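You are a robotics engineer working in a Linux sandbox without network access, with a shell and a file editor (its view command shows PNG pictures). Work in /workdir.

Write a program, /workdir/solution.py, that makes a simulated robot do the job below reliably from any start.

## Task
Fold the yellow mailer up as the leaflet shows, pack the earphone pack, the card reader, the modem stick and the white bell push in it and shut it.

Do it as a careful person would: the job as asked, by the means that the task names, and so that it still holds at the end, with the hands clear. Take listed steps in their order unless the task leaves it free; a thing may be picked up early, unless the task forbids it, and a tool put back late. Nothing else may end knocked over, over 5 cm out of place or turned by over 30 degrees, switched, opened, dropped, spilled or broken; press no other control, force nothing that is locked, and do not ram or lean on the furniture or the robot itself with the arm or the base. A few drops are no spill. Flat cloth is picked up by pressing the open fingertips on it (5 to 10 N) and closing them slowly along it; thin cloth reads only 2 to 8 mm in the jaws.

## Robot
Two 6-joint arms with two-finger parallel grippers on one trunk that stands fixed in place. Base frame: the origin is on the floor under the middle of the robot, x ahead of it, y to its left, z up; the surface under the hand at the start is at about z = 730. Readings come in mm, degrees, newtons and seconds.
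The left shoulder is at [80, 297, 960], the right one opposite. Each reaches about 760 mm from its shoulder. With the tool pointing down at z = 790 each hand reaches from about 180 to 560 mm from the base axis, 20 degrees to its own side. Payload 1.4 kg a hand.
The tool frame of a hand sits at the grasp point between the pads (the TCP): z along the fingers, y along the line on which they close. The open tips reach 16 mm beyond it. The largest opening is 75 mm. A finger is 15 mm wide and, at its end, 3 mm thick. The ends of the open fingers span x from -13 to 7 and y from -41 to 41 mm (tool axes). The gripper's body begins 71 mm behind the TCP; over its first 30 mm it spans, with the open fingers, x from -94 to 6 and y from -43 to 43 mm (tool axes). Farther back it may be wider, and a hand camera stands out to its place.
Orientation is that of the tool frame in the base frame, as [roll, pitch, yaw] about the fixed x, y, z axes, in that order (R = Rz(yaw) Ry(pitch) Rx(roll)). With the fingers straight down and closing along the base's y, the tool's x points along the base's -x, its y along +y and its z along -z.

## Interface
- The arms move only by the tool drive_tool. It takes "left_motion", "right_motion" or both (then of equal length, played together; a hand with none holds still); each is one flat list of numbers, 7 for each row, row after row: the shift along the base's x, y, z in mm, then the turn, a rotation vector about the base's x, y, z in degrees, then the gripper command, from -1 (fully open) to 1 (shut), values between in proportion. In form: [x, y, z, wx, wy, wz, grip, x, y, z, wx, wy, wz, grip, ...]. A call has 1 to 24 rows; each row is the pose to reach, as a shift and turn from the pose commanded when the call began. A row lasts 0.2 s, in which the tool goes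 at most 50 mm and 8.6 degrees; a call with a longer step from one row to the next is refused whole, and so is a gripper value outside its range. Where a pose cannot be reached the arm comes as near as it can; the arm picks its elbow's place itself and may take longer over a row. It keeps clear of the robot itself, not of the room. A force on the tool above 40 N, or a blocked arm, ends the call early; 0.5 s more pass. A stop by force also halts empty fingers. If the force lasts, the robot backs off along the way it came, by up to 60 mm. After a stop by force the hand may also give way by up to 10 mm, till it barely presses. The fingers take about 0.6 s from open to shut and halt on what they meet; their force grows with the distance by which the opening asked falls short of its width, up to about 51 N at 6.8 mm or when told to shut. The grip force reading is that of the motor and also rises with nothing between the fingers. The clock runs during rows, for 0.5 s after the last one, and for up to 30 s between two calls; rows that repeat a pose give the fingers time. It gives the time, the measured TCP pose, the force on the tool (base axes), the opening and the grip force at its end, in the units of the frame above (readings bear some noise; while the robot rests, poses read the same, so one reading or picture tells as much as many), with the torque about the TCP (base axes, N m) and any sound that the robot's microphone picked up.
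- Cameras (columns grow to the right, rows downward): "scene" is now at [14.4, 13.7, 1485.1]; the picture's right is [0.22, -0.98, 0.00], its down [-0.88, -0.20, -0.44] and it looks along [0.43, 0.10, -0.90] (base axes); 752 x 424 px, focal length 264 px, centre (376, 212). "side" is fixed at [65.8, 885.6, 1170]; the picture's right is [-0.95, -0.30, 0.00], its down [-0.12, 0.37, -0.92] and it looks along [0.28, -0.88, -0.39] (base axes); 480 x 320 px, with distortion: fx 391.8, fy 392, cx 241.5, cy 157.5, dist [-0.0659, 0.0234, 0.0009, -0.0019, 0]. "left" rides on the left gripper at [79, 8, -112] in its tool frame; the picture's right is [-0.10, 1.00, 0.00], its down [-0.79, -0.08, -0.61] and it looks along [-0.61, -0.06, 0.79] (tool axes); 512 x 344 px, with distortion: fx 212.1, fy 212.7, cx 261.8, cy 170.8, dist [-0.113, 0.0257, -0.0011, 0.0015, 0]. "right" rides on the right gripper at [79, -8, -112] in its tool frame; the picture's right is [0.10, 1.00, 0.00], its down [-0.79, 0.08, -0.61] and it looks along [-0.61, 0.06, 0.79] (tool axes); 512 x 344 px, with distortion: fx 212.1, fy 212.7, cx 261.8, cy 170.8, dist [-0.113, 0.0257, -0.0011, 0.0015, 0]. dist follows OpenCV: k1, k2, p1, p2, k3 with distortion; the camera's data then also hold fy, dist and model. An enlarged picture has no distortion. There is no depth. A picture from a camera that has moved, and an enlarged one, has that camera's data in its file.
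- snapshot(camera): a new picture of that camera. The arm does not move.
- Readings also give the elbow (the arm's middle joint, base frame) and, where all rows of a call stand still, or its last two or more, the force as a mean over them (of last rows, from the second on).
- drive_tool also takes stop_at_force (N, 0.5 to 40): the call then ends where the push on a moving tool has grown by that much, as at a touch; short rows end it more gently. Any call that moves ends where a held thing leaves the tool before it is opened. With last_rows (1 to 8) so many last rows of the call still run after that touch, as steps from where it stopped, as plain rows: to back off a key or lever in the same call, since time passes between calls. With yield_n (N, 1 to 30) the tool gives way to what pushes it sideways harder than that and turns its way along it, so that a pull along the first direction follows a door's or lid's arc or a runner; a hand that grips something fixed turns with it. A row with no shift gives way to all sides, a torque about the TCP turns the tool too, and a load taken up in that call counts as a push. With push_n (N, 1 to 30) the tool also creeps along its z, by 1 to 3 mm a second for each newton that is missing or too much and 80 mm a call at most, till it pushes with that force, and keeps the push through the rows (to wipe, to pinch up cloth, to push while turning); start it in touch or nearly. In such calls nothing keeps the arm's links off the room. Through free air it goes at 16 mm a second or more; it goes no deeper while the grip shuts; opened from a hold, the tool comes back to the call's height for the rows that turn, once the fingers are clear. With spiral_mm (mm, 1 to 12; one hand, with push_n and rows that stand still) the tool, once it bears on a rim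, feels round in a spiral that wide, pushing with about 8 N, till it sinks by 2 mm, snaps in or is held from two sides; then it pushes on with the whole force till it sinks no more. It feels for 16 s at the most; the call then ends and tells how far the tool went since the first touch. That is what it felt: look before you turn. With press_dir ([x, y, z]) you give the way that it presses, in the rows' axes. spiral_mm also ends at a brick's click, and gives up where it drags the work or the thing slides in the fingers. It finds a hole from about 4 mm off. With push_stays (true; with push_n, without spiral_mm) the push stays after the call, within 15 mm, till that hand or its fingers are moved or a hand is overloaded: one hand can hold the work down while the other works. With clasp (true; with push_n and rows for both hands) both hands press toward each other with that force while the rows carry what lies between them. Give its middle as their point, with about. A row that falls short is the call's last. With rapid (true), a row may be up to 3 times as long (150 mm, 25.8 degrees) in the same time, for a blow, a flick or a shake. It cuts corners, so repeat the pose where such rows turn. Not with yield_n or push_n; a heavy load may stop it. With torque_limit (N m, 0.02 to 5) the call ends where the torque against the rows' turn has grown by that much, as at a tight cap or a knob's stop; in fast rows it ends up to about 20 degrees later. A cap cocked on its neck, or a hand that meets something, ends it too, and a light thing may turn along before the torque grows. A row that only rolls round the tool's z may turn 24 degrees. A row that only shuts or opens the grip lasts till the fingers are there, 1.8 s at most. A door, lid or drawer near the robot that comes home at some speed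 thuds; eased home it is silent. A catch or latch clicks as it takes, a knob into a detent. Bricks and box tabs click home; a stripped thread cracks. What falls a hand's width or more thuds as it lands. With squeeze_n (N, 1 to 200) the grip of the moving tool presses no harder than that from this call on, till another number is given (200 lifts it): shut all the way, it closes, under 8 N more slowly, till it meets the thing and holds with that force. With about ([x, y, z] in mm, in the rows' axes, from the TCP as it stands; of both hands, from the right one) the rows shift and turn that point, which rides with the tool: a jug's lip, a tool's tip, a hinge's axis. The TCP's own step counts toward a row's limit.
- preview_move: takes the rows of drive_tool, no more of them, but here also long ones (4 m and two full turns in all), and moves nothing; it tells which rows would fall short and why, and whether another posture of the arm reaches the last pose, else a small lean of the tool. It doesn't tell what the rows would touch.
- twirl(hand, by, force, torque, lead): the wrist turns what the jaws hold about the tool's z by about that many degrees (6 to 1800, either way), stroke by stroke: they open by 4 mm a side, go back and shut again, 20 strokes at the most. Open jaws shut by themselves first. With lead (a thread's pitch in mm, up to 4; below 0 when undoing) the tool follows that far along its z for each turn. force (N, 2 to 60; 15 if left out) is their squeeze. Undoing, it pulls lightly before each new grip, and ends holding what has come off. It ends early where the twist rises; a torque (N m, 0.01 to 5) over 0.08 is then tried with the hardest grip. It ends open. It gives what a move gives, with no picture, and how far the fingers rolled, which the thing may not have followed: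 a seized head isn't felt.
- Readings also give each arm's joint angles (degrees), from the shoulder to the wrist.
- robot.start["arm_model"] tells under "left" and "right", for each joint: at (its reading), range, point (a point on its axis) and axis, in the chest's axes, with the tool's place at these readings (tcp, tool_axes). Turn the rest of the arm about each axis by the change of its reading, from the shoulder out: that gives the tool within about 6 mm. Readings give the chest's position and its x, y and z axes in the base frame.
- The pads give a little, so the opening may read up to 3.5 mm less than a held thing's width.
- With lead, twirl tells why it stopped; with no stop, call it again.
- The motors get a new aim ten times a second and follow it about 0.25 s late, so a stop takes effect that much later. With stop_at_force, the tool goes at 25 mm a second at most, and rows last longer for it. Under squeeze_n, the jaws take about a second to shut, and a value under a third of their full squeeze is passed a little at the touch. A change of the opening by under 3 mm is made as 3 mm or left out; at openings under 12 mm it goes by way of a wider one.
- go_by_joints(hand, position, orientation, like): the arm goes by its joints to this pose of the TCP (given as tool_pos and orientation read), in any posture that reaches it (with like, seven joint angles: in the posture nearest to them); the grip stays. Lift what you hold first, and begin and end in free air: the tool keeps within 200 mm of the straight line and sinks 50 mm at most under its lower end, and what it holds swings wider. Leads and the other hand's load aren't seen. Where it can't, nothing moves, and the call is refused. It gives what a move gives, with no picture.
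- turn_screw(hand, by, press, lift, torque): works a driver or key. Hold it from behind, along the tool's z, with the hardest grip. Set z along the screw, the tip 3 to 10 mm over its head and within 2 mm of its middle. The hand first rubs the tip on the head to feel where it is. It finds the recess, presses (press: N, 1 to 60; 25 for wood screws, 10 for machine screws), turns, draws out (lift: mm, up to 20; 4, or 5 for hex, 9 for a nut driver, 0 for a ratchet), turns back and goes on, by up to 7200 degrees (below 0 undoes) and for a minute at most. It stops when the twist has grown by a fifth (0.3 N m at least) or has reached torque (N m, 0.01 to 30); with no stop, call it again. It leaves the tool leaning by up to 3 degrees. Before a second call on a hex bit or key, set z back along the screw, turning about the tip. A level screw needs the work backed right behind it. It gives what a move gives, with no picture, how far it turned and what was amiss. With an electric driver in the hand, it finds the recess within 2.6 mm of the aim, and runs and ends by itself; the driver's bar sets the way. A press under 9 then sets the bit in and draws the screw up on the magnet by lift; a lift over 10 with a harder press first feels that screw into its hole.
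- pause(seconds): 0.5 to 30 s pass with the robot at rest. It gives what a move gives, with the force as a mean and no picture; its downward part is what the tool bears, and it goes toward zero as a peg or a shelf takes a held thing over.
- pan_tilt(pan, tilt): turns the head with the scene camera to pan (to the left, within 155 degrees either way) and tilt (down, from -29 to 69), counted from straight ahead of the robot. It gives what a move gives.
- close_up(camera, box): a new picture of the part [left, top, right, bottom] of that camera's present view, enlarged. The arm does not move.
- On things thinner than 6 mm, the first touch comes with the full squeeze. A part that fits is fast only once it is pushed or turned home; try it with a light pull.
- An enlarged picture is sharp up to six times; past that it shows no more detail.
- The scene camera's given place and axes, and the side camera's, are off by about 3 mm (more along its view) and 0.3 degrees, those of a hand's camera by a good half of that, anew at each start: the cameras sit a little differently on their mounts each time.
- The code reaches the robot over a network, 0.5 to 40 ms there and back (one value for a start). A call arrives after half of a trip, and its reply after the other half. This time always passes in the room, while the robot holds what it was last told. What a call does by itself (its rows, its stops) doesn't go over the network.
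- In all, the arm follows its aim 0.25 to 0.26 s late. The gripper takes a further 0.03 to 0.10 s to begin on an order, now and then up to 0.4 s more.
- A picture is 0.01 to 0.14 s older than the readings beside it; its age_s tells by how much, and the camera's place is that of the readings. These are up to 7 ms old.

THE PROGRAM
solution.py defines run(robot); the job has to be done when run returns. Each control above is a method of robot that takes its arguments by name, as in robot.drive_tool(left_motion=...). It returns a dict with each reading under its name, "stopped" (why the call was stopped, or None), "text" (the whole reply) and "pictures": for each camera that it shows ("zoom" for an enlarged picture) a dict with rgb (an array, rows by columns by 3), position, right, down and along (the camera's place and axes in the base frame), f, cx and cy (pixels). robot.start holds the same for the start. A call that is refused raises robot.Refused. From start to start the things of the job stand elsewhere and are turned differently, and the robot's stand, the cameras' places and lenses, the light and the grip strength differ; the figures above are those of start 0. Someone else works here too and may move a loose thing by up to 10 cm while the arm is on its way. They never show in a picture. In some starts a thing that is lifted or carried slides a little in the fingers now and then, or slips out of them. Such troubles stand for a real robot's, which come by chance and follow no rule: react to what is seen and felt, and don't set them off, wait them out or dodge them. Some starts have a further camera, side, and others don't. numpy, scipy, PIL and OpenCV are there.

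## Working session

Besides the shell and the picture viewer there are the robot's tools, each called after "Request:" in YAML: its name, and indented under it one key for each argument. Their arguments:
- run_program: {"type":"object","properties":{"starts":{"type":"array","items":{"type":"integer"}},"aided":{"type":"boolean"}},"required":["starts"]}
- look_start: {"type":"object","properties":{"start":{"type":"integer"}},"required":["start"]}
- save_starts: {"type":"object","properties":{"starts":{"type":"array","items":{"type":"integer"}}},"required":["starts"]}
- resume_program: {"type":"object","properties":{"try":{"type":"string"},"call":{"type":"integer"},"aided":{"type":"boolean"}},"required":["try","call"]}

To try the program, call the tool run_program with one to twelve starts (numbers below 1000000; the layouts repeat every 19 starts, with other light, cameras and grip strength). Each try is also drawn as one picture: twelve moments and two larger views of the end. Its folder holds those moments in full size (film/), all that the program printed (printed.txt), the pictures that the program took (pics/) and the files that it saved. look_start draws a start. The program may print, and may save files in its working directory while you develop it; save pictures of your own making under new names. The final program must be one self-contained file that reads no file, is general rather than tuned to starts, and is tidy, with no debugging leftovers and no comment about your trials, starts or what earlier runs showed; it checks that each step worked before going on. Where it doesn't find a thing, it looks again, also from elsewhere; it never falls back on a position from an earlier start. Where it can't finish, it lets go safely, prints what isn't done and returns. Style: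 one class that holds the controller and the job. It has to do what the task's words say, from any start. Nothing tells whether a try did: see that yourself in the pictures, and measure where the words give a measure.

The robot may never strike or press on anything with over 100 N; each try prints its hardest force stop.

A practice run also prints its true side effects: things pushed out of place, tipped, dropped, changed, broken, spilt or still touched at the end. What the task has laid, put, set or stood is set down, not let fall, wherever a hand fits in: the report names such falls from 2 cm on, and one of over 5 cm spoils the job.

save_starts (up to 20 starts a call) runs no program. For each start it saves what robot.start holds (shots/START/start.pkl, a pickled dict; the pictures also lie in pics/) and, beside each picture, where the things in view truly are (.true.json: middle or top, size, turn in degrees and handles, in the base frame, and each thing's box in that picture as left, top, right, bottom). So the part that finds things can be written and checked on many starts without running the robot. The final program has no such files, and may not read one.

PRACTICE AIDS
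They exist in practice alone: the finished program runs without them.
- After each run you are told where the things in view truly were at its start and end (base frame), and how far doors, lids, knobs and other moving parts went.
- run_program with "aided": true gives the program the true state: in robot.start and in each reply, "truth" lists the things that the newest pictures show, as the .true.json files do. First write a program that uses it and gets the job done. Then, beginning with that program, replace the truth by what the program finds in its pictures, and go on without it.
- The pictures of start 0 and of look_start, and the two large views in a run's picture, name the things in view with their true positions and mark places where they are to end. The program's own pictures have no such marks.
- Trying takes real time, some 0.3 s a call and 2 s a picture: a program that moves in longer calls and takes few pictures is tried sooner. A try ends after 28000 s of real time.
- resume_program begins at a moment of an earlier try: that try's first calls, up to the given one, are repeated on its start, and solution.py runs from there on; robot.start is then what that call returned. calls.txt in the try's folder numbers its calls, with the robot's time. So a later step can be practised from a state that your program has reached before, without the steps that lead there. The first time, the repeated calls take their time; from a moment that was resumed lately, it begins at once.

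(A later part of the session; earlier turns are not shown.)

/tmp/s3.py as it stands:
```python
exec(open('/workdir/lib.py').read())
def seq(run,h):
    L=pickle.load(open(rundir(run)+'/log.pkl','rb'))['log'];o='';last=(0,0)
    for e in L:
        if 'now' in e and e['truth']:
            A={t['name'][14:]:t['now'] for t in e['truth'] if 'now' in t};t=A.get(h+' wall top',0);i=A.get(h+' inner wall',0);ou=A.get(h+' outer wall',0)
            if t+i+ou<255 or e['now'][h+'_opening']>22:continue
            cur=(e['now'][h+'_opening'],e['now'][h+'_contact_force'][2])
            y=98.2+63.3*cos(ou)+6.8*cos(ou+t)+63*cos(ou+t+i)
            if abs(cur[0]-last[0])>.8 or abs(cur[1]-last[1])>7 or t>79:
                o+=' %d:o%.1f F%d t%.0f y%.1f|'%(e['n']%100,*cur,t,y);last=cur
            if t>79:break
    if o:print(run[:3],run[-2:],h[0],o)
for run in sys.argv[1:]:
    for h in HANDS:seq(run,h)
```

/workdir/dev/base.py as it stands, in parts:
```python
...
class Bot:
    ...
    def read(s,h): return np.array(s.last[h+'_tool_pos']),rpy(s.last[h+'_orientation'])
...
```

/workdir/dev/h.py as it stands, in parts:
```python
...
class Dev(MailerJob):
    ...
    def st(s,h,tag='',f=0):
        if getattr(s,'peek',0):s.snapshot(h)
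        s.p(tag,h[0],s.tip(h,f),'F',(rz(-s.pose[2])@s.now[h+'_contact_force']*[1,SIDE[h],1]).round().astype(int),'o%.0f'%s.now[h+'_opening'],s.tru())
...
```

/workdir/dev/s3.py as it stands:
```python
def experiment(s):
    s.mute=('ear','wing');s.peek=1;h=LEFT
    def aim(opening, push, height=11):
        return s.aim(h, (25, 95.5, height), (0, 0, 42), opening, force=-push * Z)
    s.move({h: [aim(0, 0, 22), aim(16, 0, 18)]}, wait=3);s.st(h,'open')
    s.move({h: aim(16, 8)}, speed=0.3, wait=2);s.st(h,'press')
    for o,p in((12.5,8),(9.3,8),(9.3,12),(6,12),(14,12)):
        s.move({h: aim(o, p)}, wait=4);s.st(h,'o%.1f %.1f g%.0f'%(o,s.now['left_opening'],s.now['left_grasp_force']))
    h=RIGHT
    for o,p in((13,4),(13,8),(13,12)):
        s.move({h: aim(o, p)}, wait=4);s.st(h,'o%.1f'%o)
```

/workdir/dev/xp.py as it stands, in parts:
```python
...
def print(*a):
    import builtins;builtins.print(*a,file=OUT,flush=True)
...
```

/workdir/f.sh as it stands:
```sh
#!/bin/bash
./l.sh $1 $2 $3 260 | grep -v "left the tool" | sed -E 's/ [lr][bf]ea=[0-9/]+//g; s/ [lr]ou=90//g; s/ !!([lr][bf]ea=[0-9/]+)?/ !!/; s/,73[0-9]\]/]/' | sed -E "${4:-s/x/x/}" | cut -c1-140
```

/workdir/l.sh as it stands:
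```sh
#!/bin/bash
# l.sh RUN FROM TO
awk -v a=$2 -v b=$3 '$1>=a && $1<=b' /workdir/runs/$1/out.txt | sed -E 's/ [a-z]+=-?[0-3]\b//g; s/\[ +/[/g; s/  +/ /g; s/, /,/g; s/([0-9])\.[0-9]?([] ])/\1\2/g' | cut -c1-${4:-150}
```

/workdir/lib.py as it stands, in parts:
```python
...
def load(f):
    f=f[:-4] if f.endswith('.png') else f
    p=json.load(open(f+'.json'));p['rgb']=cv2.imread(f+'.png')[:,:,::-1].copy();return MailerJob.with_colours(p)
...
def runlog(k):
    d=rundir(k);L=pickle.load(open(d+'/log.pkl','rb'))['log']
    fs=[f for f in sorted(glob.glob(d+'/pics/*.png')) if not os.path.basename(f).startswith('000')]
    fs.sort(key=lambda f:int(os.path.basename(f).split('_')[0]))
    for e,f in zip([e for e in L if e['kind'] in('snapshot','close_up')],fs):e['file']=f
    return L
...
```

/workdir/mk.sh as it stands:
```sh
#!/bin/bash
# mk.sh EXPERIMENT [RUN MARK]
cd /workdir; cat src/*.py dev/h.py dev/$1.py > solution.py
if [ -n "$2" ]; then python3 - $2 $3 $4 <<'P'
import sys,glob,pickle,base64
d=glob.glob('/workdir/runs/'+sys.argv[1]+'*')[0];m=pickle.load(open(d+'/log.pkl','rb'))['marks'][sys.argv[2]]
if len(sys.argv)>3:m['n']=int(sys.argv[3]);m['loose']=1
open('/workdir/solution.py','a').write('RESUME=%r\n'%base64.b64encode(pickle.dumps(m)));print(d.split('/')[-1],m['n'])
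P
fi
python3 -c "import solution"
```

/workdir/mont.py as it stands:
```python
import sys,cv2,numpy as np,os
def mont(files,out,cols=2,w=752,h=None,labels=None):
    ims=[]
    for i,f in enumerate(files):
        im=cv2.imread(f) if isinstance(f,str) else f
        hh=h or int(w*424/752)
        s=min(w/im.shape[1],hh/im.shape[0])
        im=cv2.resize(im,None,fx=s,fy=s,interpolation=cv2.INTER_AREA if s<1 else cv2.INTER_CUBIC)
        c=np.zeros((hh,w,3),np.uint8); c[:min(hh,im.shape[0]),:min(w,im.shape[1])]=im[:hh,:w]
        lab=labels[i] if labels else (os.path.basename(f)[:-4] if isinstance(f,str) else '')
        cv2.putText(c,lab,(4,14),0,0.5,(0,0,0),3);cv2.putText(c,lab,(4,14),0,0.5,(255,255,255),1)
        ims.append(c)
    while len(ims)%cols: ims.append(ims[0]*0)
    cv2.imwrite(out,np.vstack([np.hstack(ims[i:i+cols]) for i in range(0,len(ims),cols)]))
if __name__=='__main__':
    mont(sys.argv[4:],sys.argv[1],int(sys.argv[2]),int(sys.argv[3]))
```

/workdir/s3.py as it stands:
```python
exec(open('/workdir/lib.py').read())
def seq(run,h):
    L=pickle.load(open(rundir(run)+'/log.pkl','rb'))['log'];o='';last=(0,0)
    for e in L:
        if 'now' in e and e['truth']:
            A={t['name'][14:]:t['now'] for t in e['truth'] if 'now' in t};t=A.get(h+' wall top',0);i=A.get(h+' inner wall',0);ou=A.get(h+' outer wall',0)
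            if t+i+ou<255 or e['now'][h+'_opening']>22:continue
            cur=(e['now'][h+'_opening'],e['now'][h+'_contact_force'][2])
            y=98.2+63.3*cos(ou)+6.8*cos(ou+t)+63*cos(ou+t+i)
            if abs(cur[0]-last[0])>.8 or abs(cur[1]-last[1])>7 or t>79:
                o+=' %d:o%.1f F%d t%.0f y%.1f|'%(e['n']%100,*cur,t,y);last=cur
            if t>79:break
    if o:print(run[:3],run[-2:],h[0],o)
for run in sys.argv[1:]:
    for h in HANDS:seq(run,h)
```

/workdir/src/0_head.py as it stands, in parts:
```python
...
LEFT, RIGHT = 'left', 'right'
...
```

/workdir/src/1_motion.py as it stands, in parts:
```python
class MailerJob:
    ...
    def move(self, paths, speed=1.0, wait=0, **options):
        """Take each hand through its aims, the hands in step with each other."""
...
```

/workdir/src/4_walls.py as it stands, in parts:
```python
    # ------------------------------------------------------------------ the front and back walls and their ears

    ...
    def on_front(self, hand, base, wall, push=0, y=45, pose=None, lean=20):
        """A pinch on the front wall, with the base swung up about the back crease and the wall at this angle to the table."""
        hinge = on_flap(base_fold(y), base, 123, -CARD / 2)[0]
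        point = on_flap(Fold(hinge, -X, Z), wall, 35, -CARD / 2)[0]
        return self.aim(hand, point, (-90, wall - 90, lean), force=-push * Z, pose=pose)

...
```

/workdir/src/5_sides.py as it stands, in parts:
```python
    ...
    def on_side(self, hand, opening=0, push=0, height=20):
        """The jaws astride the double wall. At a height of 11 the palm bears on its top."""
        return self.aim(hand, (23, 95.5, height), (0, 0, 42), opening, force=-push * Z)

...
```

```bash
cd /workdir && cat > s4.py <<'E'
exec(open('/workdir/lib.py').read())
for k in sys.argv[1:]:
  for d in sorted(glob.glob('runs/'+k+'*')):
    lines=open(d+'/out.txt').read().split('\n');L={e['n']:e for e in pickle.load(open(d+'/log.pkl','rb'))['log'] if 'now' in e}
    def ang(n,name):
        for m in range(n,0,-1):
            for t in L.get(m,{}).get('truth') or []:
                if t['name'][14:]==name and 'now' in t:return '%.0f'%t['now']+('' if n-m<2 else '?')
    o=''
    for l in lines:
        w=l.split()
        if len(w)<3 or not w[0].isdigit():continue
        n=int(w[0])
        if w[1]=='back':o+='\n'+d[5:].replace('_start','.')+' back%s ba%s'%(w[2],ang(n,'back wall'));t0=n
        elif w[1] in('b170','clamped'):o+=' %s ba%s fr%s'%(w[1][:4],ang(n,'back wall'),ang(n,'front wall'))
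        elif w[1:3]==['==','first']:o+=' | first ba%s fr%s t%s/%s'%tuple(ang(n,x) for x in('back wall','front wall','left wall top','right wall top'))
        elif w[1:3]==['==','second']:o+=' | second ba%s fr%s t%s/%s'%tuple(ang(n,x) for x in('back wall','front wall','left wall top','right wall top'))
        elif w[1]=='seat':o+=' '+w[2]+w[3]
        elif w[1]=='HEARD':o+=' '+'*'*l.count('click')
    print(o[1:])
E
python3 s4.py 067 068 069 070
```

```text
067.0 backr ba82 b170 ba82 fr82 clam ba83 fr83 | first ba83 fr91 t69/-0? ** 12r | second ba83? fr91? t70/90 12l 14l 16l ** 18l


067.15 backr ba90 b170 ba89? fr83 clam ba91 fr83 | first ba91 fr91 t70/-0?
067.5 backr ba88 b170 ba87 fr83 clam ba87 fr83 | first ba87 fr91 t70/-0? ** 12r | second ba86? fr91? t70/92 12l 14l ** 16l
067.6 backr ba90 b170 ba89 fr84 clam ba89 fr83 | first ba89 fr91 t70/-0? ** | first ba89 fr90 t45?/85 ** 12l | second ba89? fr90? t90/85
068.19 backr ba88 b170 ba87 fr84 clam ba87 fr83 | first ba87 fr91 t71/-0? 12r ** 14r | second ba87? fr91? t72/91 ** 12l




068.32 backr ba58 b170 ba60 fr86 clam ba61 fr81
068.32 backl ba62 b170 ba83 fr82 clam ba83 fr83 | first ba83 fr91 t20/70 12l 14l ** 16l | second ba83? fr91? t70/80 12r 14r 16r 18r | first ba88 fr90 t40?/91 ** 12l | second ba88? fr90? t84/91
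068.33 backr ba60 b170 ba62 fr81 clam ba62 fr81
068.33 backl ba63 b170 ba88 fr83 clam ba90 fr83 | first ba89 fr91 t24/69 12l 14l ** 16l | second ba89? fr91? t90/69 12r ** 14r

069.21 backr ba85 b170 ba87 fr83 clam ba88 fr83 | first ba87 fr91 t72/-0? | second ba87? fr91? t73/70 12r ** 12l ** 14r
069.22 backr ba84 b170 ba87 fr83 clam ba87 fr83 | first ba87 fr91 t71/-0? | second ba87? fr91? t72/69 ** 12r ** 12l
069.27 backr ba85 b170 ba85 fr83 clam ba87 fr83 | first ba87 fr91 t69/-0? | second ba87? fr91? t69/70 ** 12r 12l 14r ** 14l
069.28 backr ba85 b170 ba85 fr83 clam ba86 fr83 | first ba86 fr91 t69/-0? ** | second ba86? fr91? t70/81 12r 12l 14r 14l 16r 16l 17r ** 17l
069.29 backr ba85 b170 ba84 fr82 clam ba88 fr83 | first ba87 fr91 t69/-0? ** | second ba87? fr91? t69/80 12r ** 12l
069.35 backr ba85 b170 ba86 fr84 clam ba83 fr83 | first ba83 fr91 t69/-0? | second ba83? fr91? t69/69 12r
069.36 backr ba85 b170 ba85 fr84 clam ba83 fr83 | first ba83 fr91 t71/-0? | second ba83? fr91? t73/77 ** 12r ** 12l
069.37 backr ba85 b170 ba86 fr84 clam ba87 fr83 | first ba87 fr91 t70/-0? ** | second ba86? fr91? t71/81 12r ** 12l
069.39 backr ba85 b170 ba85 fr83 clam ba87 fr83 | first ba87 fr91 t70/-0? ** | second ba87? fr91? t70/81 12r ** 12l
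069.49 backr ba84 b170 ba86 fr83 clam ba83 fr83 | first ba83 fr91 t72/0? ** | second ba83? fr91? t80/70 12r 12l 14r 14l **
070.38 backr ba84 b170 ba88 fr83 clam ba83 fr83 | first ba83 fr91 t70/-0? | second ba83? fr91? t72/70 ** 12r ** 12l
070.43 backr ba85 b170 ba86 fr84 clam ba87 fr83 | first ba87 fr91 t71/-0? ** | second ba87? fr91? t71/82 12r ** 12l
070.45 backr ba85 b170 ba86 fr83 clam ba83 fr83 | first ba83 fr91 t70/-0? | second ba83? fr91? t70/70 12r 12l 14r 14l 14r 14l 16r 16l 16r 16l 16r 16l
070.47 backr ba85 b170 ba87 fr83 clam ba88 fr83 | first ba87 fr91 t70/-0? ** | second ba87? fr91? t70/81 12r 12l 14r 14l 14r ** 14l
070.48 backr ba83 b170 ba87 fr83 clam ba88 fr83 | first ba86 fr89 t72/-0? ** | second ba86? fr89? t72/80 12r ** 12l
070.50 backr ba86 b170 ba85 fr83 clam ba87 fr83 | first ba87 fr91 t69/-0? ** | second ba86? fr91? t70/81 12r 12l 14r 14l 14r 14l 16r 16l 16r ** 16l
070.51 backr ba85 b170 ba85 fr84 clam ba87 fr83 | first ba86 fr91 t70/-0? ** | second ba86? fr91? t70/80 12r 12l 14r 14l 14r 14l 16r 16l 16r 16l 16r 16l | first ba88 fr90 t44?/92 | second ba88? fr90? t69/92 12l ** 14l
070.53 backr ba85 b170 ba89 fr83 clam ba90 fr83 | first ba90 fr91 t70/-0? ** | second ba90? fr91? t71/81 12r ** 12l

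070.56 backr ba85 b170 ba86 fr84 clam ba83 fr83 | first ba83 fr91 t69/-0? | second ba83? fr91? t69/75 ** 12r 12l 14r 14l 14r 14l 16r ** 16l
```

```bash
cd /workdir && python3 s3.py 070_start47 070_start50 070_start51 070_start56 070_start43 070_start53 069_start27 069_start28 069_start49 069_start29 2>&1 | grep ' l ' | sed -E 's/ [0-9]+:o/ /g; s/^([0-9 ]+l).*(\| 8\.[0-9] F1[0-9] t[0-9]+ y[0-9.]+\| 8\.[0-9] F-?[0-9] t[0-9]+ y[0-9.]+\| 8\.[0-9] F1[0-9] )/\1 /; s/ y/ /g' | cut -c1-900
```

```text
070 47 l  20.0 F0 t74 79.8| 17.7 F6 t75 82.3| 9.3 F3 t70 91.9| 8.4 F-1 t70 92.0| 8.4 F16 t70 91.9| 8.4 F9 t70 91.9| 8.4 F0 t70 91.9| 8.4 F13 t70 91.9| 16.8 F2 t69 83.7| 16.8 F15 t73 84.4| 13.3 F17 t69 86.4| 12.5 F25 t69 87.4| 16.8 F23 t70 87.5| 8.7 F5 t70 91.8| 16.8 F0 t69 86.4| 16.8 F15 t72 84.8| 13.3 F17 t69 86.3| 11.3 F26 t69 88.6| 16.5 F26 t70 88.7| 8.7 F5 t70 91.9| 16.5 F1 t69 90.4| 16.8 F17 t70 90.5| 8.7 F13 t83 92.0|
070 50 l t70 91.8| 16.7 F0 t68 83.8| 16.7 F12 t73 84.0| 10.3 F19 t69 90.1| 16.2 F25 t69 90.2| 8.8 F5 t69 91.8| 16.7 F1 t68 85.4| 16.9 F15 t72 84.8| 13.1 F18 t69 86.7| 12.2 F27 t69 87.6| 16.4 F27 t70 87.5| 8.6 F3 t70 91.9| 16.7 F1 t68 85.6| 16.7 F16 t70 87.1| 10.6 F18 t69 89.6| 10.4 F27 t69 89.7| 16.6 F25 t70 89.7| 8.5 F5 t70 91.9| 16.6 F1 t68 86.0| 16.6 F15 t71 85.6| 12.4 F19 t69 87.3| 10.8 F28 t69 89.3| 16.6 F27 t70 89.9| 8.8 F5 t70 91.8| 16.9 F1 t68 86.7| 16.9 F15 t70 87.2| 8.6 F14 t73 91.9| 8.6 F27 t73 91.8| 16.6 F27 t89 91.6|
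070 51 l t70 91.9| 17.0 F0 t69 83.9| 17.0 F14 t73 84.1| 13.2 F19 t69 86.5| 17.2 F25 t70 87.1| 8.8 F4 t69 91.9| 16.8 F2 t69 84.0| 16.8 F12 t72 84.2| 10.2 F17 t69 90.1| 10.0 F27 t69 90.3| 16.2 F26 t69 90.3| 8.5 F5 t70 91.8| 16.8 F1 t69 86.1| 16.8 F16 t71 85.6| 11.5 F18 t69 88.9| 11.0 F25 t69 89.1| 16.2 F25 t70 89.1| 8.8 F5 t70 91.8| 16.8 F0 t69 84.6| 16.8 F15 t73 84.2| 13.5 F18 t70 86.2| 13.0 F29 t69 86.8| 17.2 F28 t70 86.8| 8.8 F4 t70 91.9| 16.8 F0 t69 84.6| 16.8 F15 t73 84.6| 13.8 F16 t70 86.0| 13.2 F29 t69 86.6| 16.2 F27 t70 86.7| 8.5 F6 t70 91.9| 16.8 F0 t69 85.3| 16.8 F12 t72 85.4| 10.0 F16 t69 90.4| 10.0 F26 t69 90.4| 16.2 F27 t69 90.4| 8.5 F4 t70 91.8| 16.8 F2 t70 84.2| 16.8 F25 t73 84.2| 16.8 F4 t72 84.1| 9.8 F0 t69 91.7| 8.5 F6 t69 91.9| 16.2 F0 t69 84.7| 16.0 F16 t71 85.6| 10.5 F19 t69 90.0| 16.5 F21 t69 90.1| 8.8 F3 t72 91.8| 16.8 F1 t69 90.4| 17.0 F14 t70 90.3| 9.0 F13 t83 91.9
070 56 l  20.7 F10 t80 77.2|
070 43 l t71 91.9| 16.8 F1 t69 90.5| 17.0 F15 t70 90.4| 8.8 F11 t83 91.9|
070 53 l t71 91.9| 16.6 F1 t69 90.5| 16.8 F15 t70 90.4| 8.7 F12 t72 91.8| 8.7 F21 t72 91.8| 16.6 F15 t85 90.7|
069 27 l  19.1 F8 t75 80.6| 9.2 F3 t70 91.9| 8.4 F13 t69 91.9| 16.4 F0 t67 84.2| 16.6 F14 t72 84.4| 14.4 F16 t70 85.3| 12.1 F17 t69 87.8| 8.9 F22 t72 91.8| 8.6 F2 t72 91.9| 16.6 F2 t72 90.8| 16.7 F17 t81 90.7|
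069 28 l t70 91.8| 16.7 F0 t68 84.3| 16.8 F16 t72 84.4| 12.1 F0 t69 90.4| 12.1 F15 t70 90.3| 10.4 F16 t69 90.4| 8.8 F20 t71 91.9| 8.7 F5 t71 91.9| 16.7 F0 t68 87.5| 16.8 F20 t70 87.1| 15.1 F20 t69 87.1| 11.7 F20 t69 88.4| 10.0 F25 t69 90.2| 8.7 F5 t70 91.9| 16.7 F1 t68 86.6| 16.8 F21 t71 87.0| 12.9 F23 t69 87.1| 10.4 F23 t69 90.0| 8.8 F26 t72 91.9| 8.7 F6 t73 91.9| 16.7 F1 t72 90.7| 16.7 F21 t89 91.6|
069 49 l  17.9 F0 t74 82.9| 10.9 F10 t70 89.7| 9.0 F10 t70 91.9| 9.0 F-3 t72 92.0| 9.0 F19 t72 91.8| 9.0 F4 t79 91.9|
069 29 l t69 92.0| 16.5 F1 t65 83.9| 16.5 F14 t72 84.4| 14.0 F15 t70 85.9| 9.2 F2 t75 91.9| 9.2 F11 t75 91.8| 9.2 F18 t80 91.8|
```

```bash
cd /workdir && cat > dev/e1.py <<'E'
def experiment(s):
    for hand in (LEFT,RIGHT):
        s.move({hand: [s.on_side(hand, 0, 0, 22), s.on_side(hand, 16.5, 0, 18)]}, wait=3, squeeze_n=24)
        s.move({hand: s.on_side(hand,16.5,4,11)},speed=0.3,wait=1);s.st(hand,'down')
        s.move({hand: s.on_side(hand,16.5,2,11)},speed=0.3,wait=1)
        s.move({hand: s.on_side(hand,0,2,11)},wait=6);s.st(hand,'shut')
        s.move({hand: s.on_side(hand,0,12,11)},speed=0.4,wait=1);s.st(hand,'press')
        if hand==LEFT:
            for q in(14,9,6,4):
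                s.move({hand: s.on_side(hand,0,12,11)},wait=4,squeeze_n=q);s.st(hand,'q%d g%.0f o%.1f'%(q,s.now[hand+'_grasp_force'],s.now[hand+'_opening']))
        s.move({hand: s.on_side(hand,16.5,12,11)},wait=4);s.st(hand,'open')
        s.move({hand: [s.on_side(hand,16.5,3,11),s.on_side(hand,0,3,11)]},speed=0.4,wait=6,squeeze_n=24);s.st(hand,'rest')
E
./mk.sh e1 070_start45 second
```

```text
070_start45 358
```

Request:
resume_program:
  try: "070_start45"
  call: 358
  aided: true

```text
start 45: the program ran to its end; ended at 550 s after 18 calls; force stops 0; side effects: spares box right side is still touched; spares box right inner is still touched; spares box left side is still touched; spares box left inner is still touched; spares box left roll is still touched; picture: runs/074_start45/film.png
truly, at the start (base frame, mm): yellow mailer middle [236.0, -48.0, 731.0], turned -115.0 degrees; earphone pack middle [321.0, -312.0, 738.0], turned -74.0 degrees; yellow mailer inside top [240.0, -50.0, 733.0], turned -115.0 degrees; card reader middle [200.0, -342.0, 738.0], turned -95.0 degrees; modem stick middle [410.0, 236.0, 738.0], turned 118.0 degrees; white bell push middle [465.0, 358.0, 739.0], turned 92.0 degrees; yellow mailer left inner wall middle [319.0, 133.0, 731.0], turned to 0.0 degrees (shut 90.0, open 0.0); yellow mailer left wall top middle [305.0, 102.0, 731.0], turned to 0.0 degrees (shut 90.0, open 0.0); yellow mailer left outer wall middle [290.0, 70.0, 731.0], turned to 0.0 degrees (shut 90.0, open 0.0); yellow mailer left back ear middle [371.0, 25.0, 731.0], turned to 0.0 degrees (shut 90.0, open 0.0); yellow mailer left front ear middle [204.0, 101.0, 731.0], turned to -0.0 degrees (shut 90.0, open 0.0); yellow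 mailer right back ear middle [269.0, -197.0, 731.0], turned to 0.0 degrees (shut 90.0, open 0.0); yellow mailer back wall middle [321.0, -87.0, 731.0], turned to -0.0 degrees (shut 90.0, open 0.0); yellow mailer right lid wing middle [359.0, -225.0, 731.0], turned to 0.0 degrees (shut 90.0, open 0.0); yellow mailer right outer wall middle [182.0, -166.0, 731.0], turned to 0.0 degrees (shut 90.0, open 0.0); yellow mailer left lid wing middle [451.0, -25.0, 731.0], turned to 0.0 degrees (shut 90.0, open 0.0)
truly, at the end (base frame, mm): yellow mailer middle [394.0, -6.0, 731.0], turned -88.0 degrees; earphone pack middle [399.0, -391.0, 738.0], turned 89.0 degrees; yellow mailer inside top [398.0, -6.0, 733.0], turned -88.0 degrees; card reader middle [200.0, -342.0, 738.0], turned -95.0 degrees; modem stick middle [318.0, 367.0, 738.0], turned 91.0 degrees; white bell push middle [465.0, 358.0, 739.0], turned 92.0 degrees; yellow mailer left outer wall middle [391.0, 92.0, 763.0], turned to 90.2 degrees (shut 90.0, open 0.0); yellow mailer right outer wall middle [396.0, -105.0, 763.0], turned to 90.0 degrees (shut 90.0, open 0.0); yellow mailer left inner wall middle [391.0, 85.0, 764.0], turned to 93.2 degrees (shut 90.0, open 0.0); yellow mailer right inner wall middle [396.0, -98.0, 766.0], turned to 110.4 degrees (shut 90.0, open 0.0); yellow mailer right front ear middle [363.0, -102.0, 761.0], turned to 89.6 degrees (shut 90.0, open 0.0); yellow mailer left front ear middle [358.0, 88.0, 761.0], turned to 89.8 degrees (shut 90.0, open 0.0); yellow mailer left back ear middle [427.0, 90.0, 763.0], turned to 89.8 degrees (shut 90.0, open 0.0); yellow mailer right wall top middle [396.0, -101.0, 796.0], turned to 69.6 degrees (shut 90.0, open 0.0); yellow mailer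 left wall top middle [391.0, 88.0, 795.0], turned to 87.3 degrees (shut 90.0, open 0.0); yellow mailer right back ear middle [432.0, -100.0, 763.0], turned to 89.6 degrees (shut 90.0, open 0.0)
truly, parts that move: yellow mailer left inner wall turns from 90 (shut) to 0 (open) degrees: 0 at the start, 0 to 110.9 on the way, 93.2 at the end; yellow mailer left wall top turns from 90 (shut) to 0 (open) degrees: 0 at the start, -0.2 to 87.3 on the way, 87.3 at the end; yellow mailer left outer wall turns from 90 (shut) to 0 (open) degrees: 0 at the start, -0.3 to 90.6 on the way, 90.2 at the end; yellow mailer left back ear turns from 90 (shut) to 0 (open) degrees: 0 at the start, -0.3 to 153.2 on the way, 89.8 at the end; yellow mailer left front ear turns from 90 (shut) to 0 (open) degrees: -0 at the start, -7.1 to 157.8 on the way, 89.8 at the end; yellow mailer right back ear turns from 90 (shut) to 0 (open) degrees: 0 at the start, -0.3 to 159.9 on the way, 89.6 at the end; yellow mailer back wall turns from 90 (shut) to 0 (open) degrees: -0 at the start, -0 to 86 on the way, 83.2 at the end; yellow mailer right lid wing turns from 90 (shut) to 0 (open) degrees: 0 at the start, 0 to 2.1 on the way, 1.4 at the end
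```

```bash
cd /workdir; ./f.sh 074_start45 300 452
```

```text
360 down l [19 97 11] F [-4 1 14] o16 M[392,-5],2,t0 fr=91 lin=109 lto=70 rin=110 rto=70
362 shut l [20 98 13] F [-3 3 4] o9 M[393,-6],1,t0 fr=91 lin=111 lto=69 rin=110 rto=70
363 press l [18 97 9] F [-6 4 24] o9 M[393,-6],1,t0 fr=91 lin=110 lto=70 rin=110 rto=70
364 q14 g21 o8 l [18 97 9] F [-6 4 24] o9 M[393,-6],1,t0 fr=91 lin=109 lto=71 rin=110 rto=70
365 q9 g21 o8 l [18 97 9] F [-6 5 23] o9 M[393,-6],1,t0 fr=91 lin=108 lto=72 rin=110 rto=70
366 q6 g21 o8 l [18 97 9] F [-6 5 23] o9 M[393,-6],1,t0 fr=91 lin=108 lto=72 rin=110 rto=70
367 q4 g21 o8 l [18 97 9] F [-6 4 23] o9 M[393,-6],1,t0 fr=91 lin=108 lto=72 rin=110 rto=70
368 HEARD click,click
368 open l [19 95 8] F [-3 1 20] o17 M[393,-6],1,t0 fr=91 lin=94 lto=86 rin=110 rto=70
369 rest l [21 98 11] F [-2 1 6] o9 M[393,-6],1,t0 fr=91 lin=93 lto=87 rin=110 rto=70
371 down r [19 92 12] F [-4 3 14] o17 M[393,-7],1,t0 fr=91 lin=93 lto=87 rin=104 rto=71
373 shut r [21 94 13] F [-1 0 3] o9 M[394,-7],1,t0 fr=91 lin=93 lto=87 rin=110 rto=70
374 press r [19 94 11] F [-2 0 21] o9 M[393,-7],1,t0 fr=91 lin=93 lto=87 rin=110 rto=70
375 open r [19 91 11] F [-2 0 20] o16 M[394,-7],1,t0 fr=91 lin=93 lto=87 rin=109 rto=70
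376 rest r [21 94 13] F [-3 2 4] o9 M[394,-6],2,t0 fr=91 lin=93 lto=87 rin=110 rto=70
376 end t=550 real=69
```

```bash
cd /workdir && cat > dev/e1.py <<'E'
def experiment(s):
    for hand in (RIGHT,LEFT):
        s.move({hand: [s.on_side(hand, 0, 0, 22), s.on_side(hand, 16.5, 0, 18)]}, wait=3, squeeze_n=200)
        s.move({hand: s.on_side(hand,16.5,5,11)},speed=0.3,wait=1);s.st(hand,'down')
        s.move({hand: s.on_side(hand,0,5,11)},wait=6);s.st(hand,'shut')
        s.move({hand: s.on_side(hand,0,14,11)},speed=0.4,wait=1);s.st(hand,'press')
        for q in range(3):
            s.move({hand: s.on_side(hand,0,14,11)},wait=6);s.st(hand,'q%d g%.0f o%.1f'%(q,s.now[hand+'_grasp_force'],s.now[hand+'_opening']))
        s.move({hand: s.on_side(hand,16.5,14,11)},wait=4);s.st(hand,'open')
        s.move({hand: [s.on_side(hand,16.5,3,11),s.on_side(hand,0,3,11)]},speed=0.4,wait=6);s.st(hand,'rest')
E
./mk.sh e1 070_start45 second
```

```text
070_start45 358
```

Request:
resume_program:
  try: "070_start45"
  call: 358
  aided: true

```text
start 45: the program ran to its end; ended at 555 s after 18 calls; force stops 0; side effects: spares box right side is still touched; spares box right inner is still touched; spares box left side is still touched; spares box left inner is still touched; picture: runs/075_start45/film.png
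truly, at the start (base frame, mm): yellow mailer middle [236.0, -48.0, 731.0], turned -115.0 degrees; earphone pack middle [321.0, -312.0, 738.0], turned -74.0 degrees; yellow mailer inside top [240.0, -50.0, 733.0], turned -115.0 degrees; card reader middle [200.0, -342.0, 738.0], turned -95.0 degrees; modem stick middle [410.0, 236.0, 738.0], turned 118.0 degrees; white bell push middle [465.0, 358.0, 739.0], turned 92.0 degrees; yellow mailer left inner wall middle [319.0, 133.0, 731.0], turned to 0.0 degrees (shut 90.0, open 0.0); yellow mailer left wall top middle [305.0, 102.0, 731.0], turned to 0.0 degrees (shut 90.0, open 0.0); yellow mailer left outer wall middle [290.0, 70.0, 731.0], turned to 0.0 degrees (shut 90.0, open 0.0); yellow mailer left back ear middle [371.0, 25.0, 731.0], turned to 0.0 degrees (shut 90.0, open 0.0); yellow mailer left front ear middle [204.0, 101.0, 731.0], turned to -0.0 degrees (shut 90.0, open 0.0); yellow mailer right back ear middle [269.0, -197.0, 731.0], turned to 0.0 degrees (shut 90.0, open 0.0); yellow mailer back wall middle [321.0, -87.0, 731.0], turned to -0.0 degrees (shut 90.0, open 0.0); yellow mailer right lid wing middle [359.0, -225.0, 731.0], turned to 0.0 degrees (shut 90.0, open 0.0); yellow mailer right outer wall middle [182.0, -166.0, 731.0], turned to 0.0 degrees (shut 90.0, open 0.0); yellow mailer left lid wing middle [451.0, -25.0, 731.0], turned to 0.0 degrees (shut 90.0, open 0.0)
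truly, at the end (base frame, mm): yellow mailer middle [394.0, -6.0, 731.0], turned -89.0 degrees; yellow mailer inside top [398.0, -6.0, 733.0], turned -89.0 degrees; card reader middle [200.0, -342.0, 738.0], turned -95.0 degrees; modem stick middle [318.0, 367.0, 738.0], turned 91.0 degrees; white bell push middle [465.0, 358.0, 739.0], turned 92.0 degrees; yellow mailer left outer wall middle [392.0, 92.0, 763.0], turned to 90.3 degrees (shut 90.0, open 0.0); yellow mailer left inner wall middle [392.0, 85.0, 766.0], turned to 111.1 degrees (shut 90.0, open 0.0); yellow mailer right outer wall middle [396.0, -105.0, 763.0], turned to 90.0 degrees (shut 90.0, open 0.0); yellow mailer right inner wall middle [396.0, -98.0, 766.0], turned to 110.5 degrees (shut 90.0, open 0.0); yellow mailer right front ear middle [363.0, -102.0, 761.0], turned to 89.6 degrees (shut 90.0, open 0.0); yellow mailer left front ear middle [358.0, 88.0, 761.0], turned to 89.8 degrees (shut 90.0, open 0.0); yellow mailer left wall top middle [392.0, 88.0, 796.0], turned to 69.0 degrees (shut 90.0, open 0.0); yellow mailer right wall top middle [396.0, -101.0, 796.0], turned to 69.6 degrees (shut 90.0, open 0.0); yellow mailer front wall middle [333.0, -8.0, 763.0], turned to 90.9 degrees (shut 90.0, open 0.0); yellow mailer back wall middle [459.0, -5.0, 763.0], turned to 84.1 degrees (shut 90.0, open 0.0); yellow mailer left lid wing middle [464.0, 106.0, 855.0], turned to 0.8 degrees (shut 90.0, open 0.0)
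truly, parts that move: yellow mailer left inner wall turns from 90 (shut) to 0 (open) degrees: 0 at the start, 0 to 111.1 on the way, 111.1 at the end; yellow mailer left wall top turns from 90 (shut) to 0 (open) degrees: 0 at the start, 0 to 72 on the way, 69 at the end; yellow mailer left outer wall turns from 90 (shut) to 0 (open) degrees: 0 at the start, 0 to 90.3 on the way, 90.3 at the end; yellow mailer left back ear turns from 90 (shut) to 0 (open) degrees: 0 at the start, 0 to 89.9 on the way, 89.8 at the end; yellow mailer left front ear turns from 90 (shut) to 0 (open) degrees: -0 at the start, -0 to 89.8 on the way, 89.8 at the end; yellow mailer right back ear turns from 90 (shut) to 0 (open) degrees: 0 at the start, 0 to 0 on the way, 0 at the end; yellow mailer back wall turns from 90 (shut) to 0 (open) degrees: -0 at the start, -0 to 84.1 on the way, 84.1 at the end; yellow mailer right lid wing turns from 90 (shut) to 0 (open) degrees: 0 at the start, 0 to 0 on the way, 0 at the end
```

```bash
cd /workdir && ./f.sh $(ls runs | tail -1) 300 452 's/M\[[^ ]*//'
```

```text
360 down r [16 91 11] F [-6 3 16] o17  fr=91 lin=110 lto=70 rin=103 rto=71
361 shut r [17 92 11] F [-3 2 14] o9  fr=91 lin=110 lto=70 rin=110 rto=70
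362 press r [16 93 10] F [-4 0 23] o8  fr=91 lin=110 lto=70 rin=110 rto=70
363 q0 g53 o8 r [16 93 10] F [-5 0 24] o8  fr=91 lin=110 lto=70 rin=110 rto=70
364 q1 g53 o8 r [16 93 10] F [-6 0 24] o8  fr=91 lin=110 lto=70 rin=110 rto=70
365 q2 g53 o8 r [16 93 10] F [-5 1 25] o8  fr=91 lin=110 lto=70 rin=110 rto=70
366 open r [16 90 11 ] F [-3 0 24] o16  fr=91 lin=110 lto=70 rin=109 rto=70
367 rest r [19 93 13] F [-3 1 4] o8  fr=91 lin=110 lto=70 rin=111 rto=69
369 down l [20 96 11] F [-4 3 14] o16  fr=91 lin=102 lto=72 rin=111 rto=69
370 shut l [20 97 11] F [-3 3 14] o9  fr=91 lin=110 lto=70 rin=110 rto=70
371 press l [18 96 9] F [-4 3 26] o9  fr=91 lin=110 lto=70 rin=110 rto=70
372 q0 g53 o8 l [18 96 9] F [-4 5 27] o9  fr=91 lin=110 lto=70 rin=110 rto=70
373 q1 g53 o8 l [18 96 9] F [-3 5 27] o9  fr=91 lin=110 lto=70 rin=110 rto=70
374 q2 g53 o8 l [18 96 9] F [-3 4 26] o9  fr=91 lin=110 lto=70 rin=110 rto=70
375 open l [18 93 9] F [-4 3 27] o16  fr=91 lin=109 lto=70 rin=110 rto=70
376 rest l [22 97 13] F [-1 0 5] o8  fr=91 lin=111 lto=69 rin=110 rto=70
376 end t=555 real=76
```

```bash
cd /workdir && cat > dev/e1.py <<'E'
def experiment(s):
    for hand in (RIGHT,LEFT):
        c=s.clicks
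        s.move({hand: [s.on_side(hand, 0, 0, 22), s.on_side(hand, 16.5, 0, 18)]}, wait=3, squeeze_n=24)
        s.move({hand: s.on_side(hand,16.5,3,11)},speed=0.3,wait=1);s.st(hand,'down')
        s.move({hand: s.on_side(hand,0,1,11)},wait=6);s.st(hand,'shut')
        for q in range(4):
            s.move({hand: s.on_side(hand,0,12,11)},speed=0.4,wait=3);s.st(hand,'press')
            s.move({hand: s.on_side(hand,16.5,12,11)},wait=4);s.st(hand,'open')
            if s.clicks>c:break
            s.move({hand: s.on_side(hand,0,12,11)},wait=6);s.st(hand,'shut %.1f'%s.now[hand+'_opening'])
            if s.now[hand+'_opening']>9.4:s.move({hand: s.on_side(hand,0,2,11)},speed=0.1);s.st(hand,'eased %.1f'%s.now[hand+'_opening'])
        s.move({hand: [s.on_side(hand,16.5,3,11),s.on_side(hand,0,3,11)]},speed=0.4,wait=6);s.st(hand,'rest')
E
./mk.sh e1 070_start45 second
```

```text
070_start45 358
```

Request:
resume_program:
  try: "070_start45"
  call: 358
  aided: true

```text
start 45: the program ran to its end; ended at 554 s after 18 calls; force stops 0; side effects: spares box right side is still touched; spares box right inner is still touched; spares box left side is still touched; spares box left inner is still touched; spares box right roll is still touched; spares box left roll is still touched; picture: runs/076_start45/film.png
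truly, at the start (base frame, mm): yellow mailer middle [236.0, -48.0, 731.0], turned -115.0 degrees; earphone pack middle [321.0, -312.0, 738.0], turned -74.0 degrees; yellow mailer inside top [240.0, -50.0, 733.0], turned -115.0 degrees; card reader middle [200.0, -342.0, 738.0], turned -95.0 degrees; modem stick middle [410.0, 236.0, 738.0], turned 118.0 degrees; white bell push middle [465.0, 358.0, 739.0], turned 92.0 degrees; yellow mailer left inner wall middle [319.0, 133.0, 731.0], turned to 0.0 degrees (shut 90.0, open 0.0); yellow mailer left wall top middle [305.0, 102.0, 731.0], turned to 0.0 degrees (shut 90.0, open 0.0); yellow mailer left outer wall middle [290.0, 70.0, 731.0], turned to 0.0 degrees (shut 90.0, open 0.0); yellow mailer left back ear middle [371.0, 25.0, 731.0], turned to 0.0 degrees (shut 90.0, open 0.0); yellow mailer left front ear middle [204.0, 101.0, 731.0], turned to -0.0 degrees (shut 90.0, open 0.0); yellow mailer right back ear middle [269.0, -197.0, 731.0], turned to 0.0 degrees (shut 90.0, open 0.0); yellow mailer back wall middle [321.0, -87.0, 731.0], turned to -0.0 degrees (shut 90.0, open 0.0); yellow mailer right lid wing middle [359.0, -225.0, 731.0], turned to 0.0 degrees (shut 90.0, open 0.0); yellow mailer right outer wall middle [182.0, -166.0, 731.0], turned to 0.0 degrees (shut 90.0, open 0.0); yellow mailer left lid wing middle [451.0, -25.0, 731.0], turned to 0.0 degrees (shut 90.0, open 0.0)
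truly, at the end (base frame, mm): yellow mailer middle [393.0, -7.0, 731.0], turned -89.0 degrees; yellow mailer inside top [397.0, -6.0, 733.0], turned -89.0 degrees; card reader middle [200.0, -342.0, 738.0], turned -95.0 degrees; modem stick middle [318.0, 367.0, 738.0], turned 91.0 degrees; white bell push middle [465.0, 358.0, 739.0], turned 92.0 degrees; yellow mailer left outer wall middle [391.0, 92.0, 763.0], turned to 90.3 degrees (shut 90.0, open 0.0); yellow mailer left inner wall middle [391.0, 85.0, 763.0], turned to 91.2 degrees (shut 90.0, open 0.0); yellow mailer right outer wall middle [395.0, -105.0, 763.0], turned to 89.9 degrees (shut 90.0, open 0.0); yellow mailer right inner wall middle [395.0, -98.0, 764.0], turned to 94.1 degrees (shut 90.0, open 0.0); yellow mailer right front ear middle [362.0, -102.0, 761.0], turned to 89.6 degrees (shut 90.0, open 0.0); yellow mailer left front ear middle [358.0, 88.0, 761.0], turned to 89.8 degrees (shut 90.0, open 0.0); yellow mailer left wall top middle [391.0, 88.0, 795.0], turned to 89.3 degrees (shut 90.0, open 0.0); yellow mailer right wall top middle [395.0, -101.0, 795.0], turned to 86.4 degrees (shut 90.0, open 0.0); yellow mailer front wall middle [332.0, -8.0, 763.0], turned to 90.9 degrees (shut 90.0, open 0.0); yellow mailer back wall middle [455.0, -5.0, 763.0], turned to 89.1 degrees (shut 90.0, open 0.0); yellow mailer left lid wing middle [453.0, 105.0, 855.0], turned to 0.8 degrees (shut 90.0, open 0.0)
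truly, parts that move: yellow mailer left inner wall turns from 90 (shut) to 0 (open) degrees: 0 at the start, 0 to 110.6 on the way, 91.2 at the end; yellow mailer left wall top turns from 90 (shut) to 0 (open) degrees: 0 at the start, 0 to 89.3 on the way, 89.3 at the end; yellow mailer left outer wall turns from 90 (shut) to 0 (open) degrees: 0 at the start, 0 to 90.4 on the way, 90.3 at the end; yellow mailer left back ear turns from 90 (shut) to 0 (open) degrees: 0 at the start, 0 to 89.9 on the way, 89.8 at the end; yellow mailer left front ear turns from 90 (shut) to 0 (open) degrees: -0 at the start, -0 to 89.9 on the way, 89.8 at the end; yellow mailer right back ear turns from 90 (shut) to 0 (open) degrees: 0 at the start, 0 to 0 on the way, 0 at the end; yellow mailer back wall turns from 90 (shut) to 0 (open) degrees: -0 at the start, -0 to 89.1 on the way, 89.1 at the end; yellow mailer right lid wing turns from 90 (shut) to 0 (open) degrees: 0 at the start, 0 to 0 on the way, 0 at the end
```

```bash
cd /workdir && ./f.sh $(ls runs | tail -1) 300 452 's/M\[[^ ]*//'
```

```text
360 down r [18 93 12] F [-4 1 12] o17  fr=91 lin=110 lto=70 rin=107 rto=70
361 shut r [19 93 13] F [-4 3 3] o9  fr=91 lin=110 lto=70 rin=110 rto=70
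362 press r [17 93 10] F [-3 1 20] o9  fr=91 lin=110 lto=70 rin=110 rto=70
363 open r [18 90 11] F [-3 -1 19] o16  fr=91 lin=110 lto=70 rin=109 rto=70
364 shut 8 r [18 93 11 ] F [-4 0 20] o9  fr=91 lin=110 lto=70 rin=109 rto=71
365 press r [18 93 11 ] F [-1 0 19] o9  fr=91 lin=110 lto=70 rin=108 rto=72
366 HEARD click,click
366 open r [18 91 9] F [-2 0 17] o17  fr=91 lin=110 lto=70 rin=94 rto=86
367 rest r [19 92 11] F [-3 2 3] o9  fr=91 lin=110 lto=70 rin=94 rto=86
369 down l [22 96 12] F [-1 -1 10] o17  fr=91 lin=101 lou=89 lto=73 rin=94 rto=86
370 shut l [23 98 13] F [-2 1 1] o9  fr=91 lin=111 lto=69 rin=94 rto=86
371 press l [20 96 10] F [-3 3 23] o9  fr=91 lin=110 lto=70 rin=94 rto=86
372 open l [20 93 10] F [-3 2 24] o17  fr=91 lin=109 lto=70 rin=94 rto=86
373 shut 8 l [20 96 10] F [-5 4 22] o9  fr=91 lin=108 lto=72 rin=94 rto=86
374 press l [20 96 10] F [-6 5 22] o9  fr=91 lin=108 lto=72 rin=94 rto=86
375 HEARD click,click
375 open l [20 93 8] F [-2 1 20] o17  fr=91 lin=91 lto=89 rin=94 rto=86
376 rest l [23 97 11] F [0 0 2] o9  fr=91 lin=91 lto=89 rin=94 rto=86
376 end t=554 real=70
```

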